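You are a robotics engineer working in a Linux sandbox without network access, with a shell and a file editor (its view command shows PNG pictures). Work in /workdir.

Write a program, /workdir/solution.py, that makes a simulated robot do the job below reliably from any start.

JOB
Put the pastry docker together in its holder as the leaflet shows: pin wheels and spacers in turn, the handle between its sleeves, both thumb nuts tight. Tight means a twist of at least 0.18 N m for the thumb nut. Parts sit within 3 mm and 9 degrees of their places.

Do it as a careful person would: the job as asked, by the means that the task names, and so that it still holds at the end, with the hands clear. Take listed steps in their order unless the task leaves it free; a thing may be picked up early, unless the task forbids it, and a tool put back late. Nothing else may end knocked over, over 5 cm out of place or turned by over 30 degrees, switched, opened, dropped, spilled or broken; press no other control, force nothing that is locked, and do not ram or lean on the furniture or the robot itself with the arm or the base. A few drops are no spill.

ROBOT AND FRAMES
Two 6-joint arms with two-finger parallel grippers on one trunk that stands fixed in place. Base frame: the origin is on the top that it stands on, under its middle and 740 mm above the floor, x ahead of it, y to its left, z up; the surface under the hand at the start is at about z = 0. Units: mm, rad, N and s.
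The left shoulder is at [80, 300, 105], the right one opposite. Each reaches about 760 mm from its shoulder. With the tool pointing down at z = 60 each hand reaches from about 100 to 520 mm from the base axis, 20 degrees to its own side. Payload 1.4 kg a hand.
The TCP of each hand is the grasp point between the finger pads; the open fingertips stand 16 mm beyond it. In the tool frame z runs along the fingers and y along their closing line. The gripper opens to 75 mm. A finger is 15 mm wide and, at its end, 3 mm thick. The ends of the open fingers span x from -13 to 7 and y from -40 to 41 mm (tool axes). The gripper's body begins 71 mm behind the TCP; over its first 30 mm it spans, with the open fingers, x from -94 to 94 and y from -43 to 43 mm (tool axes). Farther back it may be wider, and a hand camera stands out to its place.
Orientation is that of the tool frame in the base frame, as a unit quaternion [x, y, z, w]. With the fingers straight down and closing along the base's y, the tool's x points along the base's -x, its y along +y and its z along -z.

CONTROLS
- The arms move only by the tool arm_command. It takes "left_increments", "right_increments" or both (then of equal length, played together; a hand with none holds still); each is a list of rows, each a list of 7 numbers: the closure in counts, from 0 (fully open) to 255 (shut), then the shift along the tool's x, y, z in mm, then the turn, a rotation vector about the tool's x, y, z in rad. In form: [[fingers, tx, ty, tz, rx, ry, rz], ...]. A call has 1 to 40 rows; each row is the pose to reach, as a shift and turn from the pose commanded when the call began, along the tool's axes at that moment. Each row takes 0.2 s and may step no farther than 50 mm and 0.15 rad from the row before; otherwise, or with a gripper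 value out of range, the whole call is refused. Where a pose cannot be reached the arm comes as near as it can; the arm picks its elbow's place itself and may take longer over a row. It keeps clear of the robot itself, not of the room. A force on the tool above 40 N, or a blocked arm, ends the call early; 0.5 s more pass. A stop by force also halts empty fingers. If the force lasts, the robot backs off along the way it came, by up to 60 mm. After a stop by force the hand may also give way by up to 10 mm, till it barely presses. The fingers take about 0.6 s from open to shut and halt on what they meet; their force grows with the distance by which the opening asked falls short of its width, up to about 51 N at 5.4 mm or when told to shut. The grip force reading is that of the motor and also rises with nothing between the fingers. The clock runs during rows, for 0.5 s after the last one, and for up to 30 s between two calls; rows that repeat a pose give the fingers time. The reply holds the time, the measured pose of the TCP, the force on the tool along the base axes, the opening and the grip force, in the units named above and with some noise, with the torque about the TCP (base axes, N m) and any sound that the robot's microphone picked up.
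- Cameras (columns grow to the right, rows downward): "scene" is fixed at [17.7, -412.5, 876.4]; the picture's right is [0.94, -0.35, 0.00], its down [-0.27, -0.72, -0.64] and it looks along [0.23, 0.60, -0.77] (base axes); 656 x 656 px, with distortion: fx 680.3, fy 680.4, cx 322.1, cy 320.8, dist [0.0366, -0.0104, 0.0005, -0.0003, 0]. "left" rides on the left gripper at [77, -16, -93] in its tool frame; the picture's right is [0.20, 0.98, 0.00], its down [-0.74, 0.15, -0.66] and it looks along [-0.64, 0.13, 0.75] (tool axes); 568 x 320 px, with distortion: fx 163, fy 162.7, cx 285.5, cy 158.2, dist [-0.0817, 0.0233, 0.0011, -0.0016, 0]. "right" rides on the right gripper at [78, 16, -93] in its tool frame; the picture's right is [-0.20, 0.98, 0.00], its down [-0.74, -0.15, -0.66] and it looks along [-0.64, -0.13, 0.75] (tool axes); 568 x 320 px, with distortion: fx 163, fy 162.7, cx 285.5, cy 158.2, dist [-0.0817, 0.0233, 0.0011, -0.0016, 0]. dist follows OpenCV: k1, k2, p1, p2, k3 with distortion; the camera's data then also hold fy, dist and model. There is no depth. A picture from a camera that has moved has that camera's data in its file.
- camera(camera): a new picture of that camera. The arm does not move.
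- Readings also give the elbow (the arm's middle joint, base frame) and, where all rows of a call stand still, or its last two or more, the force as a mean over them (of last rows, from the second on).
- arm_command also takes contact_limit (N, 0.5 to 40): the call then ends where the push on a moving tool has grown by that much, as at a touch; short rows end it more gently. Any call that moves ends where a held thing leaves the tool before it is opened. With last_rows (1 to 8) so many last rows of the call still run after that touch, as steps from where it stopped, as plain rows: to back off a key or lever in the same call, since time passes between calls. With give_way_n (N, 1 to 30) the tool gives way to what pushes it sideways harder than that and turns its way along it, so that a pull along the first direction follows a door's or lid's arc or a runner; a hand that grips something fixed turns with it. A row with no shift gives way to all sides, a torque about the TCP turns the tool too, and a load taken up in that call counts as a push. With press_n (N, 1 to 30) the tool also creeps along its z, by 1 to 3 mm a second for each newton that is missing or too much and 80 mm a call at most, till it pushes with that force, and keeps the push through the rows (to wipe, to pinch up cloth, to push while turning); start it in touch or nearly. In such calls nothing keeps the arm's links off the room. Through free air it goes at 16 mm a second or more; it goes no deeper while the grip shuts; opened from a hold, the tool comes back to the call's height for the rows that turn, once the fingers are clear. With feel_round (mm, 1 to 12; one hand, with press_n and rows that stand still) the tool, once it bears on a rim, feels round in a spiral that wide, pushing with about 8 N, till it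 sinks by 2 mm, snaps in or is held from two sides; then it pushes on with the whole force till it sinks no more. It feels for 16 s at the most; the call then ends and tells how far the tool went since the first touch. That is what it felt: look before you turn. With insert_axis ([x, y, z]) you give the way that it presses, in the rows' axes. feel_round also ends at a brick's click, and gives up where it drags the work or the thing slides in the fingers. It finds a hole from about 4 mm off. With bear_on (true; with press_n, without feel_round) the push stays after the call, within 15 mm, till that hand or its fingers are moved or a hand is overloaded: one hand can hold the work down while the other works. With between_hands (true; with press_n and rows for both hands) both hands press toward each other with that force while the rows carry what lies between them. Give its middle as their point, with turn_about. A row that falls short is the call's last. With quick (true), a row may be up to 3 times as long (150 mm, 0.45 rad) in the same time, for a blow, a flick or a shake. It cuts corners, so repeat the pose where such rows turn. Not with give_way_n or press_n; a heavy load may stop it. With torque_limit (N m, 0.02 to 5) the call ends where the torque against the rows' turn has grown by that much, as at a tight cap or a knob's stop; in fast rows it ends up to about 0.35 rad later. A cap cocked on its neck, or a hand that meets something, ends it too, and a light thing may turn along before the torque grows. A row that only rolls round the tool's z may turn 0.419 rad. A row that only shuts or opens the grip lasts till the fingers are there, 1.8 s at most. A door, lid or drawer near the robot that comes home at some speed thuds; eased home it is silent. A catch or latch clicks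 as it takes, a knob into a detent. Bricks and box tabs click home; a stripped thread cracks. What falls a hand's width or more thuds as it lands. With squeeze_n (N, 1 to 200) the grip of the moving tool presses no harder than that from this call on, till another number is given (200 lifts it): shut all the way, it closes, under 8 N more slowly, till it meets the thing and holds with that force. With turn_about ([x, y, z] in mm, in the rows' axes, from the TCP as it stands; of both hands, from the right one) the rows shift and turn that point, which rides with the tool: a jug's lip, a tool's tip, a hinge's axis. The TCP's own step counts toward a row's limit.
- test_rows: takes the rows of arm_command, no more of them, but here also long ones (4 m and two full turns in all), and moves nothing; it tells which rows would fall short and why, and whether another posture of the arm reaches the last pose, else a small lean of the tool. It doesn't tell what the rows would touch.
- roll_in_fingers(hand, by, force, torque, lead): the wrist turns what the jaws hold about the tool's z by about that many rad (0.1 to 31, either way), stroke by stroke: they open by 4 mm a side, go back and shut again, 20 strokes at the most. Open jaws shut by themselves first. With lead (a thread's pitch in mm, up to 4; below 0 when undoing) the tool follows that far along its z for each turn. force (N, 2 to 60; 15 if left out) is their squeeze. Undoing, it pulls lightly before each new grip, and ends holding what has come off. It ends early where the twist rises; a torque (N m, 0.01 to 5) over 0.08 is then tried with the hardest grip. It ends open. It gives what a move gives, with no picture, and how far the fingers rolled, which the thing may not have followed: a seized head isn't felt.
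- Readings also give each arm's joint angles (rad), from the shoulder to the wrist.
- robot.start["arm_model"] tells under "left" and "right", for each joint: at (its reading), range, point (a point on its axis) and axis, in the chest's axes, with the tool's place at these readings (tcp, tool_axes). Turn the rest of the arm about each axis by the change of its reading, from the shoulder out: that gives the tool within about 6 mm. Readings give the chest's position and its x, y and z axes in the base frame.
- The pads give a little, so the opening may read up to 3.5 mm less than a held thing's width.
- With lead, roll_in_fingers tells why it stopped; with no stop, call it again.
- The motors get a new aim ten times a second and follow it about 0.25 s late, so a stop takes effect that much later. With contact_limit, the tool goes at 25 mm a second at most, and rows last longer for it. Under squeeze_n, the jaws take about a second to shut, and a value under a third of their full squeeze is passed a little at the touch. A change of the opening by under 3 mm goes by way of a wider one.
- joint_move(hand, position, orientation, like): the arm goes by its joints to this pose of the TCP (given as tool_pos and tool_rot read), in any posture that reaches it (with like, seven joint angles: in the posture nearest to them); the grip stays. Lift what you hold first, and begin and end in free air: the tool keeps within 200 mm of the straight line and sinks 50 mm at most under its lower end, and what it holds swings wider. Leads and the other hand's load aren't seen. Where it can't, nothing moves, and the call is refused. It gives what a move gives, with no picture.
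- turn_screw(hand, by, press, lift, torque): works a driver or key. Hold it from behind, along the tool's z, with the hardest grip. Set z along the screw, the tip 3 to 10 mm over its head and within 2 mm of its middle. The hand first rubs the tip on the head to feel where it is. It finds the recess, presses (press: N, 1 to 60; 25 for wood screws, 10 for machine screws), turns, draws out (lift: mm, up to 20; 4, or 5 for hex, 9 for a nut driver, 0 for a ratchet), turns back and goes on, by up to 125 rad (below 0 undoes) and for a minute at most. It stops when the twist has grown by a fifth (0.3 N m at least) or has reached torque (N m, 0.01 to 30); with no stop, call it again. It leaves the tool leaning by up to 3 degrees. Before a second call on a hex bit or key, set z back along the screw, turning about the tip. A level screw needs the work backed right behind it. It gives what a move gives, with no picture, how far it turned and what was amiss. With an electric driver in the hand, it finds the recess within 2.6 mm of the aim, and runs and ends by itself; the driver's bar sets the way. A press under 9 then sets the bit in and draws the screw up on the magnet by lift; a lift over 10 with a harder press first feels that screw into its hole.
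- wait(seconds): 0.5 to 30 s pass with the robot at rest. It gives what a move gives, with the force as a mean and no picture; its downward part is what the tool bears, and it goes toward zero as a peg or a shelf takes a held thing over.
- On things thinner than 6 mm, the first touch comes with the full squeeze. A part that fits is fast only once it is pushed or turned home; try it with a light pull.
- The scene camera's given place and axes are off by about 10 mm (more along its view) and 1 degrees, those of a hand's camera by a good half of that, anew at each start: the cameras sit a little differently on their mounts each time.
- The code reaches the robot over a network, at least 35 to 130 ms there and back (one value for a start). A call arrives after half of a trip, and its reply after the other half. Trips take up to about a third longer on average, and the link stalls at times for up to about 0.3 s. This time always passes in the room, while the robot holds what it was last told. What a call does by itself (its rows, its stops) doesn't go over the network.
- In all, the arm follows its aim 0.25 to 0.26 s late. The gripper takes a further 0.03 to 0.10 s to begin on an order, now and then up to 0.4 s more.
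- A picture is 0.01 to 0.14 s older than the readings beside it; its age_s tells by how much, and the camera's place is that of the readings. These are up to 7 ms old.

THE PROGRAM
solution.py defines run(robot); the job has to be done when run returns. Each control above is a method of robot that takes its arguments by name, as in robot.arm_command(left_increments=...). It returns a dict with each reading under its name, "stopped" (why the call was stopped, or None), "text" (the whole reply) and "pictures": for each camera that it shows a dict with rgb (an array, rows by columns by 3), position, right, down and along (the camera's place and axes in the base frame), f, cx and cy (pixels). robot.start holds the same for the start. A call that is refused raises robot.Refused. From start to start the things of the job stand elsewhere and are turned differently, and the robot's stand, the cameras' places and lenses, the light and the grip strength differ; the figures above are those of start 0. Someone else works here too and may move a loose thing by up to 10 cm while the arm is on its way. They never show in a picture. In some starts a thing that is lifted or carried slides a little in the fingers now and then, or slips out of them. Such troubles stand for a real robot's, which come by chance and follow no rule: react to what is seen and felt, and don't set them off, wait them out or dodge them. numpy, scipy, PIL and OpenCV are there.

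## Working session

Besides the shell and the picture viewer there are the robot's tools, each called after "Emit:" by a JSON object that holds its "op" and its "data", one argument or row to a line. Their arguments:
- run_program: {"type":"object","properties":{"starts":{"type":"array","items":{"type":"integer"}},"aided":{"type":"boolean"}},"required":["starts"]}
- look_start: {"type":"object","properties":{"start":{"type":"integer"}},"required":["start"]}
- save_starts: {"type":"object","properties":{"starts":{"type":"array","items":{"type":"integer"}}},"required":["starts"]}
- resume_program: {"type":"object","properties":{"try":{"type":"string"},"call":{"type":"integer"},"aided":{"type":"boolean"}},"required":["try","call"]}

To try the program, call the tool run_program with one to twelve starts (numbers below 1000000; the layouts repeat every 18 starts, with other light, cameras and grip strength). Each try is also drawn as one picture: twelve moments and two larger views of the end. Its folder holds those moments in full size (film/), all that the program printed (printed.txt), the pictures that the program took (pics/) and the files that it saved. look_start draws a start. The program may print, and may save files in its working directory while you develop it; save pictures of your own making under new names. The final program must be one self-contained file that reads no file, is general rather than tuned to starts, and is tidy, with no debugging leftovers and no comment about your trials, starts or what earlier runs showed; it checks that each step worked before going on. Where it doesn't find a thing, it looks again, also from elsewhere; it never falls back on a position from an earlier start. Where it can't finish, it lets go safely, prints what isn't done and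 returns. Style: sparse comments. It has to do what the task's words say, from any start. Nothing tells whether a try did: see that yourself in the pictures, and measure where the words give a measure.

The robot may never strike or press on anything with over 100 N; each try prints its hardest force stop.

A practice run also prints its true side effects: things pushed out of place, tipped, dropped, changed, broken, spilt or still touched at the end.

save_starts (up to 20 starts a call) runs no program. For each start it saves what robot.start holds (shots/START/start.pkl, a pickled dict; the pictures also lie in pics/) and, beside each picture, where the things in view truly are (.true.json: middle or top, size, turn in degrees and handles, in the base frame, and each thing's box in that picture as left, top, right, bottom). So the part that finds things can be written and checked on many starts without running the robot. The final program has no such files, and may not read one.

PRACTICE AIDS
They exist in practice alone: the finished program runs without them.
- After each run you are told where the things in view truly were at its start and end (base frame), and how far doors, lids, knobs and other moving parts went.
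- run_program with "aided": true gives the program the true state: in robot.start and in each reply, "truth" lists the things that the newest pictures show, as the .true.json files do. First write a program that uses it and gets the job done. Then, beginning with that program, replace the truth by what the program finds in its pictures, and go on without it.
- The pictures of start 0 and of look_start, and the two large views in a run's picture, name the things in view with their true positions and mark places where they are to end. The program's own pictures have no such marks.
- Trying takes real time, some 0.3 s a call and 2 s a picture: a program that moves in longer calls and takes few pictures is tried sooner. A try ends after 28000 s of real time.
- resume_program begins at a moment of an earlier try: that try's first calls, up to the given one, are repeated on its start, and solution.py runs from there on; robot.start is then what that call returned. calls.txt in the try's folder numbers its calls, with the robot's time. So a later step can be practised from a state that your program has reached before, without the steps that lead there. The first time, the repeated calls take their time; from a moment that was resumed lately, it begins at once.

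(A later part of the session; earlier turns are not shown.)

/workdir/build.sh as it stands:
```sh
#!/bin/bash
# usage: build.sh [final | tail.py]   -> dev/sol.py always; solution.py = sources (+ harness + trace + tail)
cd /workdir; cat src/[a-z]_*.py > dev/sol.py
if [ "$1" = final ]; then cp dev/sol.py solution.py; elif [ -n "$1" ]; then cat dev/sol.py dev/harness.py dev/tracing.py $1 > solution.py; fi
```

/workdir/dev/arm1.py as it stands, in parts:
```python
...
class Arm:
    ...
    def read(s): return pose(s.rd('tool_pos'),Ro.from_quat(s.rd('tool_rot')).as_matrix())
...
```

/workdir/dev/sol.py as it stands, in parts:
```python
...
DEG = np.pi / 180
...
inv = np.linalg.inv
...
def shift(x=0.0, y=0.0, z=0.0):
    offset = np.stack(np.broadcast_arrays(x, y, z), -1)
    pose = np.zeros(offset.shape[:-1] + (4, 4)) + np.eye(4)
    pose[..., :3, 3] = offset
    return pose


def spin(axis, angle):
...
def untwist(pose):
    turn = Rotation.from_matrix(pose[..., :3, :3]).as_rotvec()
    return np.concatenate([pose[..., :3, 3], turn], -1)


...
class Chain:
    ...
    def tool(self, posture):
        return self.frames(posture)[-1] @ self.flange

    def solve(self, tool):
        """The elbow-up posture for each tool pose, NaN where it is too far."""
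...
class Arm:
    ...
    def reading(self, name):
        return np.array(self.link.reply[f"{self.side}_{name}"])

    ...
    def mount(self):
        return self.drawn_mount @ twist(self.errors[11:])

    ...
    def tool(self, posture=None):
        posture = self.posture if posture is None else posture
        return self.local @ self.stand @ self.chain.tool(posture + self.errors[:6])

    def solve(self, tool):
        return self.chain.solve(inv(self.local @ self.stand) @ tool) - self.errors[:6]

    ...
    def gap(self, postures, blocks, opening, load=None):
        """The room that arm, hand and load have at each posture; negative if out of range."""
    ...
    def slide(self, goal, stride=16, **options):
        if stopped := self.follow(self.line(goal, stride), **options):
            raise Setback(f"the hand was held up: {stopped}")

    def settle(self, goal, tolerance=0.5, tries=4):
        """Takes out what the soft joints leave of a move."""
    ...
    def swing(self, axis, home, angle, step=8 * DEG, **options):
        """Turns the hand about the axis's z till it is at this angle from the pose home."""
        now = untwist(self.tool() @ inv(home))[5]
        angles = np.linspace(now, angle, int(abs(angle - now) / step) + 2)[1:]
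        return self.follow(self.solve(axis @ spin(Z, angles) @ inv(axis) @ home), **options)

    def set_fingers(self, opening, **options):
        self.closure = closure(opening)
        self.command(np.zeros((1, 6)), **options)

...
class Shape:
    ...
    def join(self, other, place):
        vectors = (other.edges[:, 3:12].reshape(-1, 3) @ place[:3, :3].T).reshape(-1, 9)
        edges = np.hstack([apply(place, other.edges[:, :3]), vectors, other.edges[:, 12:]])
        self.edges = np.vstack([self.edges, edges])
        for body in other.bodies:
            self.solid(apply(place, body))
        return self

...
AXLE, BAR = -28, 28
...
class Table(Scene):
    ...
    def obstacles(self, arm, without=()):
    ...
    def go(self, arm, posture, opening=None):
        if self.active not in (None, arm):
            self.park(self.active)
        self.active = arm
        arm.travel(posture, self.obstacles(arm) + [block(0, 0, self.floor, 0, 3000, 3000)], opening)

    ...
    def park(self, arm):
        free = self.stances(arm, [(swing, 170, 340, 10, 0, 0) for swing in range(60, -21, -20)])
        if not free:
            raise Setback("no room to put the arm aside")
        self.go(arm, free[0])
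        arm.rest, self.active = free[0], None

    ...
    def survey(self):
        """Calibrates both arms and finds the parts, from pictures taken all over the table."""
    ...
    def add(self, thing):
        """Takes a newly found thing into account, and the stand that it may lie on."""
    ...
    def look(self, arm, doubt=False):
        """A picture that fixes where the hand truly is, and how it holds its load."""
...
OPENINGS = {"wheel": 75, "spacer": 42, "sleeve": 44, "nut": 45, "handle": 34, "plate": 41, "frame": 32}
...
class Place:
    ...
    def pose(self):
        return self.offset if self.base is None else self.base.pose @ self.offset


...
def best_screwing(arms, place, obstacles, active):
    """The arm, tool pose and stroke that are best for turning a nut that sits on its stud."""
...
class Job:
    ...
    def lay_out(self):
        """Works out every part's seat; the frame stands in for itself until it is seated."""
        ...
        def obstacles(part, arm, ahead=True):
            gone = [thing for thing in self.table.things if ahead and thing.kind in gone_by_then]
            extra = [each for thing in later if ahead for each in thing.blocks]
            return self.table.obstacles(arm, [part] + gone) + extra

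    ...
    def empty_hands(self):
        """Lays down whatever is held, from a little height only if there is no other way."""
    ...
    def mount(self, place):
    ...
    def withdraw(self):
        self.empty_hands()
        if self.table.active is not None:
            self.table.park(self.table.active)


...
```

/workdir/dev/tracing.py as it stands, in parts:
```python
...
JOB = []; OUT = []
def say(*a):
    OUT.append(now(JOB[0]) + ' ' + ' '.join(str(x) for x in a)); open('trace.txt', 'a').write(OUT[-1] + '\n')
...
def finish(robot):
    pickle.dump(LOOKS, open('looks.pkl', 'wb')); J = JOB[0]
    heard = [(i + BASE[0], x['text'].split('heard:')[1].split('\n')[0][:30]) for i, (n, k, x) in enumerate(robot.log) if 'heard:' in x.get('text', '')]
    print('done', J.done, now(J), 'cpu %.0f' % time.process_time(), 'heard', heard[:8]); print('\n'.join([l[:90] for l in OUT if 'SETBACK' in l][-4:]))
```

```bash
cd /workdir/dev; cat > r7.py <<'E'
STEPS = [("frame", 0), ("spacer", AXLE), ("sleeve", BAR), ("handle", BAR), ("sleeve", BAR), ("plate", 0), ("nut", AXLE), ("nut", BAR)]
_ji = Job.__init__
def _j(s, robot): _ji(s, robot); JOB.append(s)
Job.__init__ = _j
_pick = Job.pick; DROPPED = set()
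def pick(J, arm, part, tool):
    _pick(J, arm, part, tool)
    if J.done and J.done not in DROPPED and part.kind == STEPS[J.done][0]:
        DROPPED.add(J.done); now_ = arm.tool()
        for a in (40, -40, 25, -25, 0):
            goal = now_ @ spin(Y, a * DEG)
            if arm.gap(arm.solve(goal)[None], J.table.obstacles(arm), 50)[0] > 8: break
        with contextlib.suppress(Setback): arm.slide(goal)
        say('DROP', part.kind, a, arm.tool()[:3, 3]); arm.set_fingers(OPENINGS[part.kind]); arm.set_fingers(0)
Job.pick = pick
def retest(J, place, sign):
    T = J.table; before = place.pose
    arm, goal, stroke = best_screwing(J.arms, place, lambda arm: T.obstacles(arm, [place.part]), T.active)
    axis = shift(*place.pose[:3, 3]); goal = axis @ spin(Z, -stroke / 2) @ inv(axis) @ goal
    T.go(arm, arm.solve(shift(z=place.heights[0] + 8) @ goal), 42); T.look(arm)
    goal, axis = place.pose @ inv(before) @ goal, shift(*place.pose[:3, 3])
    arm.slide(goal); arm.settle(goal, 1, 2); out = []
    for a in (-4, -2, 0): arm.swing(axis, goal, sign * a * DEG); out.append('%.2f' % arm.reading('wrist_torque')[2])
    arm.set_fingers(0, squeeze_n=200); out.append('|')
    for a in range(2, 26, 2):
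        arm.swing(axis, goal, sign * a * DEG); out.append('%.0f:%.2f' % (np.degrees(untwist(arm.tool() @ inv(goal))[5]), arm.reading('wrist_torque')[2]))
    say('RETEST', sign, ' '.join(out)); arm.set_fingers(42); arm.slide(shift(z=place.heights[0] + 4) @ arm.tool(), 22)
def experiment(robot):
    J = Job(robot); T = J.table; T.survey(); T.park(T.active); J.lay_out()
    for place in J.places:
        try: J.mount(place)
        except Setback as e:
            say('GAVE UP', place.kind, e); print('gave up', place.kind)
            with contextlib.suppress(Setback): J.empty_hands()
        J.done += 1
    for place, sign in zip(J.places[-2:], (1, -1)):
        if place.part is not None: retest(J, place, sign)
    J.withdraw()
@logged
def run(robot):
    try: experiment(robot)
    except Exception: traceback.print_exc(file=sys.stdout)
    finally: finish(robot)
E
cd ..; ./build.sh dev/r7.py
```

```text
(no output)
```

Emit:
{"op": "run_program", "data": {
  "starts": [0,4,9,11]
}}

```text
start 0: the program ran to its end; ended at 982 s after 558 calls; force stops 0; side effects: none; picture: runs/039_start0/film.png
truly, at the start (base frame, mm): docker frame middle [436.0, -133.0, 24.0], turned -166.0 degrees; pin wheel middle [204.0, 301.0, 7.0], turned 81.0 degrees; spacer ring middle [158.0, 79.0, 6.0], turned 11.0 degrees; pin wheel middle [190.0, 418.0, 7.0], turned 96.0 degrees; spacer ring middle [430.0, 74.0, 6.0], turned 5.0 degrees; pin wheel middle [195.0, 501.0, 7.0], turned 175.0 degrees; spacer ring middle [202.0, 221.0, 6.0], turned 117.0 degrees; pin wheel middle [373.0, 453.0, 7.0], turned 157.0 degrees; spacer ring middle [374.0, 379.0, 6.0], turned -115.0 degrees; pin wheel middle [299.0, 344.0, 7.0], turned -176.0 degrees; long sleeve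 middle [383.0, 162.0, 24.0], turned -84.0 degrees; long sleeve middle [357.0, 104.0, 24.0], turned 107.0 degrees; docker handle middle [163.0, -10.0, 12.0], turned 14.0 degrees; cheek plate middle [366.0, 251.0, 16.0], turned -86.0 degrees; thumb nut middle [440.0, 170.0, 7.0], turned 52.0 degrees; thumb nut middle [295.0, 47.0, 7.0], turned 59.0 degrees
truly, at the end (base frame, mm): docker frame middle [281.0, 170.0, 86.0], turned -90.0 degrees; pin wheel middle [204.0, 301.0, 7.0], turned 81.0 degrees; spacer ring middle [158.0, 79.0, 6.0], turned 11.0 degrees; pin wheel middle [190.0, 418.0, 7.0], turned 96.0 degrees; spacer ring middle [430.0, 74.0, 6.0], turned 5.0 degrees; pin wheel middle [195.0, 501.0, 7.0], turned 175.0 degrees; spacer ring middle [202.0, 221.0, 6.0], turned 117.0 degrees; pin wheel middle [373.0, 453.0, 7.0], turned 157.0 degrees; spacer ring middle [451.0, 418.0, 6.0], turned 19.0 degrees; pin wheel middle [299.0, 344.0, 7.0], turned -176.0 degrees; long sleeve middle [421.0, 197.0, 11.0], turned 149.0 degrees; long sleeve middle [281.0, 143.0, 51.0], turned 88.0 degrees; docker handle middle [282.0, 83.0, 85.0], turned -90.0 degrees; cheek plate middle [371.0, 248.0, 16.0], turned -82.0 degrees; thumb nut middle [281.0, 198.0, 156.0], turned -18.0 degrees; thumb nut middle [295.0, 47.0, 7.0], turned 59.0 degrees
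gave up nut
gave up nut
done 8 [558 982s] cpu 206 heard []
[535 932s] SETBACK no way was found to take the nut < fetch<advance<mount<experiment<run<r
[542 946s] SETBACK no way was found to take the nut < fetch<advance<mount<experiment<run<r
[549 960s] SETBACK no way was found to take the nut < fetch<advance<mount<experiment<run<r
[556 975s] SETBACK no way was found to take the nut < fetch<advance<mount<experiment<run<r

start 4: the program ran to its end; ended at 2383 s after 1366 calls; force stops 1, the hardest at 42 N; side effects: none; picture: runs/039_start4/film.png
truly, at the start (base frame, mm): docker frame middle [449.0, -230.0, 24.0], turned 180.0 degrees; pin wheel middle [211.0, 111.0, 7.0], turned 128.0 degrees; spacer ring middle [463.0, 191.0, 6.0], turned 156.0 degrees; pin wheel middle [160.0, 254.0, 7.0], turned -20.0 degrees; spacer ring middle [378.0, 79.0, 6.0], turned -65.0 degrees; pin wheel middle [189.0, 421.0, 7.0], turned 137.0 degrees; spacer ring middle [330.0, 463.0, 6.0], turned -124.0 degrees; pin wheel middle [247.0, 304.0, 7.0], turned 158.0 degrees; spacer ring middle [470.0, 374.0, 6.0], turned -82.0 degrees; pin wheel middle [405.0, 279.0, 7.0], turned 161.0 degrees; long sleeve middle [380.0, 19.0, 24.0], turned 14.0 degrees; long sleeve middle [414.0, -98.0, 24.0], turned 103.0 degrees; docker handle middle [163.0, -154.0, 12.0], turned -17.0 degrees; cheek plate middle [445.0, 88.0, 16.0], turned -73.0 degrees; thumb nut middle [292.0, -46.0, 7.0], turned -142.0 degrees; thumb nut middle [306.0, -164.0, 7.0], turned 103.0 degrees
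truly, at the end (base frame, mm): docker frame middle [281.0, 70.0, 86.0], turned -89.0 degrees; pin wheel middle [211.0, 111.0, 7.0], turned 128.0 degrees; spacer ring middle [498.0, 106.0, 10.0], turned -130.0 degrees; pin wheel middle [160.0, 254.0, 7.0], turned -20.0 degrees; spacer ring middle [378.0, 79.0, 6.0], turned -65.0 degrees; pin wheel middle [189.0, 421.0, 7.0], turned 137.0 degrees; spacer ring middle [378.0, 394.0, 6.0], turned -124.0 degrees; pin wheel middle [247.0, 304.0, 7.0], turned 158.0 degrees; spacer ring middle [281.0, 99.0, 35.0], turned -124.0 degrees; pin wheel middle [405.0, 279.0, 7.0], turned 161.0 degrees; long sleeve middle [281.0, 42.0, 51.0], turned 13.0 degrees; long sleeve middle [498.0, -93.0, 11.0], turned 76.0 degrees; docker handle middle [282.0, -17.0, 85.0], turned -89.0 degrees; cheek plate middle [281.0, 70.0, 152.0], turned -89.0 degrees; thumb nut middle [292.0, -46.0, 7.0], turned -142.0 degrees; thumb nut middle [281.0, 98.0, 161.0], turned -95.0 degrees
gave up nut
done 8 [1366 2383s] cpu 265 heard []
[1276 2257s] SETBACK no way was found to take the nut < fetch<advance<mount<experiment<run
[1296 2287s] SETBACK the nut was missed < pick<pick<fetch<advance<mount<experiment<run<run
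[1301 2292s] SETBACK the nut is gone from its place < pick<pick<fetch<advance<mount<experi
[1340 2354s] SETBACK the nut was missed < pick<pick<fetch<advance<mount<experiment<run<run

start 9: the program ran to its end; ended at 2033 s after 1173 calls; force stops 2, the hardest at 44 N; side effects: none; picture: runs/039_start9/film.png
truly, at the start (base frame, mm): docker frame middle [387.0, -327.0, 24.0], turned 176.0 degrees; pin wheel middle [175.0, 9.0, 7.0], turned 96.0 degrees; spacer ring middle [355.0, 31.0, 6.0], turned 149.0 degrees; pin wheel middle [249.0, 106.0, 7.0], turned 131.0 degrees; spacer ring middle [351.0, 348.0, 6.0], turned 99.0 degrees; pin wheel middle [243.0, 256.0, 7.0], turned 143.0 degrees; spacer ring middle [467.0, 228.0, 6.0], turned 177.0 degrees; pin wheel middle [350.0, 250.0, 7.0], turned 140.0 degrees; spacer ring middle [138.0, 126.0, 6.0], turned -134.0 degrees; pin wheel middle [364.0, 139.0, 7.0], turned -143.0 degrees; long sleeve middle [355.0, -53.0, 24.0], turned -15.0 degrees; long sleeve middle [482.0, -121.0, 24.0], turned 62.0 degrees; docker handle middle [175.0, -352.0, 12.0], turned -91.0 degrees; cheek plate middle [428.0, 33.0, 16.0], turned -76.0 degrees; thumb nut middle [342.0, -159.0, 7.0], turned 83.0 degrees; thumb nut middle [243.0, -214.0, 7.0], turned 71.0 degrees
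truly, at the end (base frame, mm): docker frame middle [281.0, -30.0, 86.0], turned -91.0 degrees; pin wheel middle [175.0, 9.0, 7.0], turned 96.0 degrees; spacer ring middle [355.0, 31.0, 6.0], turned 149.0 degrees; pin wheel middle [249.0, 106.0, 7.0], turned 131.0 degrees; spacer ring middle [351.0, 348.0, 6.0], turned 99.0 degrees; pin wheel middle [243.0, 256.0, 7.0], turned 143.0 degrees; spacer ring middle [602.0, 253.0, 10.0], turned 126.0 degrees; pin wheel middle [350.0, 250.0, 7.0], turned 140.0 degrees; spacer ring middle [138.0, 126.0, 6.0], turned -134.0 degrees; pin wheel middle [364.0, 139.0, 7.0], turned -143.0 degrees; long sleeve middle [328.0, -79.0, 11.0], turned 4.0 degrees; long sleeve middle [280.0, -58.0, 51.0], turned 52.0 degrees; docker handle middle [280.0, -117.0, 85.0], turned -91.0 degrees; cheek plate middle [435.0, 6.0, 13.0], turned -75.0 degrees; thumb nut middle [281.0, -2.0, 161.0], turned 78.0 degrees; thumb nut middle [281.0, -58.0, 161.0], turned -78.0 degrees
gave up sleeve
gave up plate
done 8 [1173 2033s] cpu 256 heard []
[893 1602s] SETBACK the nut slipped out < check_hold<line_up<start_nut<fit_part<advance<mo
[916 1642s] SETBACK the nut fell off < confirm<mount<experiment<run<run<<module><_run_code
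[925 1664s] SETBACK the hand was held up: stopped in row 3 (right hand): the force on the 
[930 1672s] SETBACK the nut is gone from its place < pick<pick<fetch<advance<mount<experim

start 11: the program ran to its end; ended at 2429 s after 1336 calls; force stops 1, the hardest at 44 N; side effects: none; picture: runs/039_start11/film.png
truly, at the start (base frame, mm): docker frame middle [427.0, -134.0, 24.0], turned 165.0 degrees; pin wheel middle [233.0, 311.0, 7.0], turned 83.0 degrees; spacer ring middle [148.0, 118.0, 6.0], turned 76.0 degrees; pin wheel middle [211.0, 401.0, 7.0], turned 118.0 degrees; spacer ring middle [206.0, 202.0, 6.0], turned 29.0 degrees; pin wheel middle [204.0, 507.0, 7.0], turned 172.0 degrees; spacer ring middle [394.0, 539.0, 6.0], turned 120.0 degrees; pin wheel middle [452.0, 447.0, 7.0], turned -156.0 degrees; spacer ring middle [369.0, 293.0, 6.0], turned -159.0 degrees; pin wheel middle [353.0, 399.0, 7.0], turned -173.0 degrees; long sleeve middle [385.0, 100.0, 24.0], turned 90.0 degrees; long sleeve middle [385.0, 151.0, 24.0], turned 121.0 degrees; docker handle middle [161.0, -88.0, 12.0], turned 137.0 degrees; cheek plate middle [468.0, 205.0, 16.0], turned -87.0 degrees; thumb nut middle [338.0, 84.0, 7.0], turned 21.0 degrees; thumb nut middle [273.0, 47.0, 7.0], turned 81.0 degrees
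truly, at the end (base frame, mm): docker frame middle [281.0, 170.0, 86.0], turned -91.0 degrees; pin wheel middle [233.0, 311.0, 7.0], turned 83.0 degrees; spacer ring middle [148.0, 118.0, 6.0], turned 76.0 degrees; pin wheel middle [211.0, 401.0, 7.0], turned 118.0 degrees; spacer ring middle [206.0, 202.0, 6.0], turned 29.0 degrees; pin wheel middle [204.0, 507.0, 7.0], turned 172.0 degrees; spacer ring middle [394.0, 539.0, 6.0], turned 120.0 degrees; pin wheel middle [452.0, 447.0, 7.0], turned -156.0 degrees; spacer ring middle [320.0, 301.0, 6.0], turned -28.0 degrees; pin wheel middle [353.0, 399.0, 7.0], turned -173.0 degrees; long sleeve middle [282.0, 142.0, 51.0], turned 91.0 degrees; long sleeve middle [329.0, 273.0, 11.0], turned -109.0 degrees; docker handle middle [280.0, 83.0, 85.0], turned -91.0 degrees; cheek plate middle [483.0, 156.0, 11.0], turned -69.0 degrees; thumb nut middle [281.0, 198.0, 156.0], turned -10.0 degrees; thumb nut middle [273.0, 47.0, 7.0], turned 81.0 degrees
gave up nut
gave up nut
done 8 [1336 2429s] cpu 401 heard [(238, ' thud')]
[1097 1940s] SETBACK the nut was missed < pick<pick<fetch<advance<mount<experiment<run<run
[1102 1949s] SETBACK the nut is gone from its place < pick<pick<fetch<advance<mount<experi
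[1231 2206s] SETBACK the hand was held up: stopped in row 4 (right hand): the force on the
[1236 2213s] SETBACK the nut is gone from its place < pick<pick<fetch<advance<mount<experi
```

```bash
cd /workdir; show(){ grep -v "  look\|  swing\|  approach" runs/039_start$1/trace.txt | sed 's/ < .*//; s/ n[0-9]* rz.*//' | cut -c1-125; }; show 0 | head -95
```

```text
[93 150s] survey [] [-420.  628.] ho85 fr69 bo0 pl62 ra0 ha85 wh93 wh92 wh91 wh69 wh69 sp97 sp97 sp94 sp93 sl86 sl84 nu94 nu9
[94 163s] === step 0 frame
[94 163s] pick frame [ 443.1 -129.2   24. ] right tilt 40
[97 168s]   refind frame True 0.51 [-0.3  1.2  0. ]
[106 177s]   picked w10.0
[114 190s]   sink 17.5 -> 0.4 (aim 0.5) (6,) [0.6 0.8]
[115 192s]   enter frame
[118 195s]   confirm frame 0.74
[118 195s] === step 1 spacer
[118 195s] pick spacer [376.4 382.9   6. ] left tilt 24
[123 207s]   refind spacer True 0.87 [-0. -0. -0.]
[129 214s]   picked w20.8
[130 216s] DROP spacer -40 [371.6 381.5  82.4]
[133 222s] SETBACK the spacer slipped out
[135 224s]   enter spacer
[138 226s]   confirm spacer 0.56
[138 226s] === step 2 sleeve
[138 226s] pick sleeve [386.9 165.   24. ] right tilt 32
[142 237s]   refind sleeve True 0.72 [ 0.1  0.1 -0. ]
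[152 248s]   picked w21.7
[153 250s] DROP sleeve -40 [384.7 160.7  94.7]
[156 256s] SETBACK the sleeve slipped out
[158 258s]   enter sleeve
[170 277s] SEARCH sleeve [284.8 144.2  50.9]
[177 293s] FOUND True sleeve [354.1  82.2  24. ] [0. 0. 1.] 0.75
[177 293s] SETBACK the sleeve fell off
[178 296s] pick sleeve [354.1  82.2  24. ] right tilt 32
[181 300s]   refind sleeve True 0.65 [ 0.1  0.1 -0. ]
[187 308s]   picked w21.4
[196 320s]   sink 139.9 -> 105.8 (aim 116.0) (4,) [0.2 0.1]
[197 323s]   lowered [ 1.   0.4 35.7]
[198 324s]   enter sleeve
[201 327s]   confirm sleeve 0.71
[201 327s] === step 3 handle
[201 327s] pick handle [168.2  -8.6  12.2] left tilt 8
[206 342s]   refind handle True 0.86 [ 0. -0.  0.]
[212 348s]   picked w22.4
[213 351s] DROP handle 40 [111.7 -24.4  88.4]
[215 354s] set_down handle [218.3  41.7   0.1]
[216 357s] SETBACK the handle slipped out
[219 360s] SEARCH handle [216.3  44.7  84.7]
[225 370s] FOUND True handle [148.9   1.6  12. ] [ 0. -1.  0.] 0.80
[225 370s] pick handle [148.9   1.6  12. ] left tilt 29
[228 386s]   refind handle True 0.88 [-0. -0.  0.]
[235 393s]   picked w22.4
[246 416s]   sink 93.5 -> 0.0 (aim 0.5) (4,) [1.6 1.3]
[247 418s]   enter handle
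[253 427s]   confirm handle 0.96
[253 427s] === step 4 sleeve
[253 427s] pick sleeve [361.2 106.8  24. ] left tilt 24
[256 435s]   refind sleeve False 0.08 [0. 0. 0.]
[256 435s] SETBACK the sleeve is gone from its place
[257 437s] SEARCH sleeve [361.4 106.9  24. ]
[264 447s] FOUND True sleeve [415.9 143.8  11.3] [ 0. -1. -0.] 0.87
[264 447s] pick sleeve [415.9 143.8  11.3] left tilt 28
[267 452s]   refind sleeve True 0.97 [-0. -0. -0.]
[275 461s]   picked w21.3
[276 463s] DROP sleeve -40 [421.7 153.1  79.9]
[279 470s] SETBACK the sleeve slipped out
[281 472s]   enter sleeve
[287 480s]   confirm sleeve 0.50
[287 480s] === step 5 plate
[287 480s] pick plate [369.4 254.2  15.5] left tilt 24
[290 487s]   refind plate True 0.87 [0. 0. 0.]
[295 493s]   picked w28.9
[296 495s] DROP plate 40 [369.9 255.4  90.5]
[299 500s] SETBACK the plate slipped out
[301 502s]   enter plate
[310 515s]   confirm plate 0.48
[310 515s] === step 6 nut
[310 515s] pick nut [444.7 173.8   7. ] left tilt 24
[313 521s]   refind nut True 0.80 [ 0.1  0.1 -0. ]
[320 529s]   picked w24.8
[321 531s] DROP nut -40 [442.4 176.6  83.4]
[324 538s] SETBACK the nut slipped out
[326 540s]   enter nut
[338 557s] SEARCH nut [285.  200.4 167. ]
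[344 569s] FOUND True nut [501.3 134.3   7. ] [ 0. -0.  1.] 0.87
[344 569s] SETBACK the nut fell off
[345 572s] pick nut [501.3 134.3   7. ] left tilt 32
[348 577s]   refind nut True 0.78 [-0.   0.1  0. ]
[358 586s]   picked w25.1
[368 599s]   sink 13.8 -> 9.6 (aim 3.0) (3,) [3.7 0.2]
[377 607s]   sink 14.2 -> 8.9 (aim 10.0) (3,) [ 1.6 -0.1]
[379 611s]   enter nut
[391 630s] SEARCH nut [283.9 200.3 166.8]
[397 642s] FOUND True nut [348.6 227.4  12.4] [-0. -1. -0.] 0.61
[397 642s] SETBACK the nut fell off
[398 644s] pick nut [348.6 227.4  12.4] left tilt 35
[401 661s]   refind nut True 0.33 [0. 0. 0.]
[408 668s] SETBACK the nut was missed
[410 671s] pick nut [348.5 226.9  12.4] left tilt 35
[413 690s]   refind nut True 0.44 [11.4 -7.   0. ]
[413 690s] SETBACK there is no room at the nut
[414 691s] unblock nut
```

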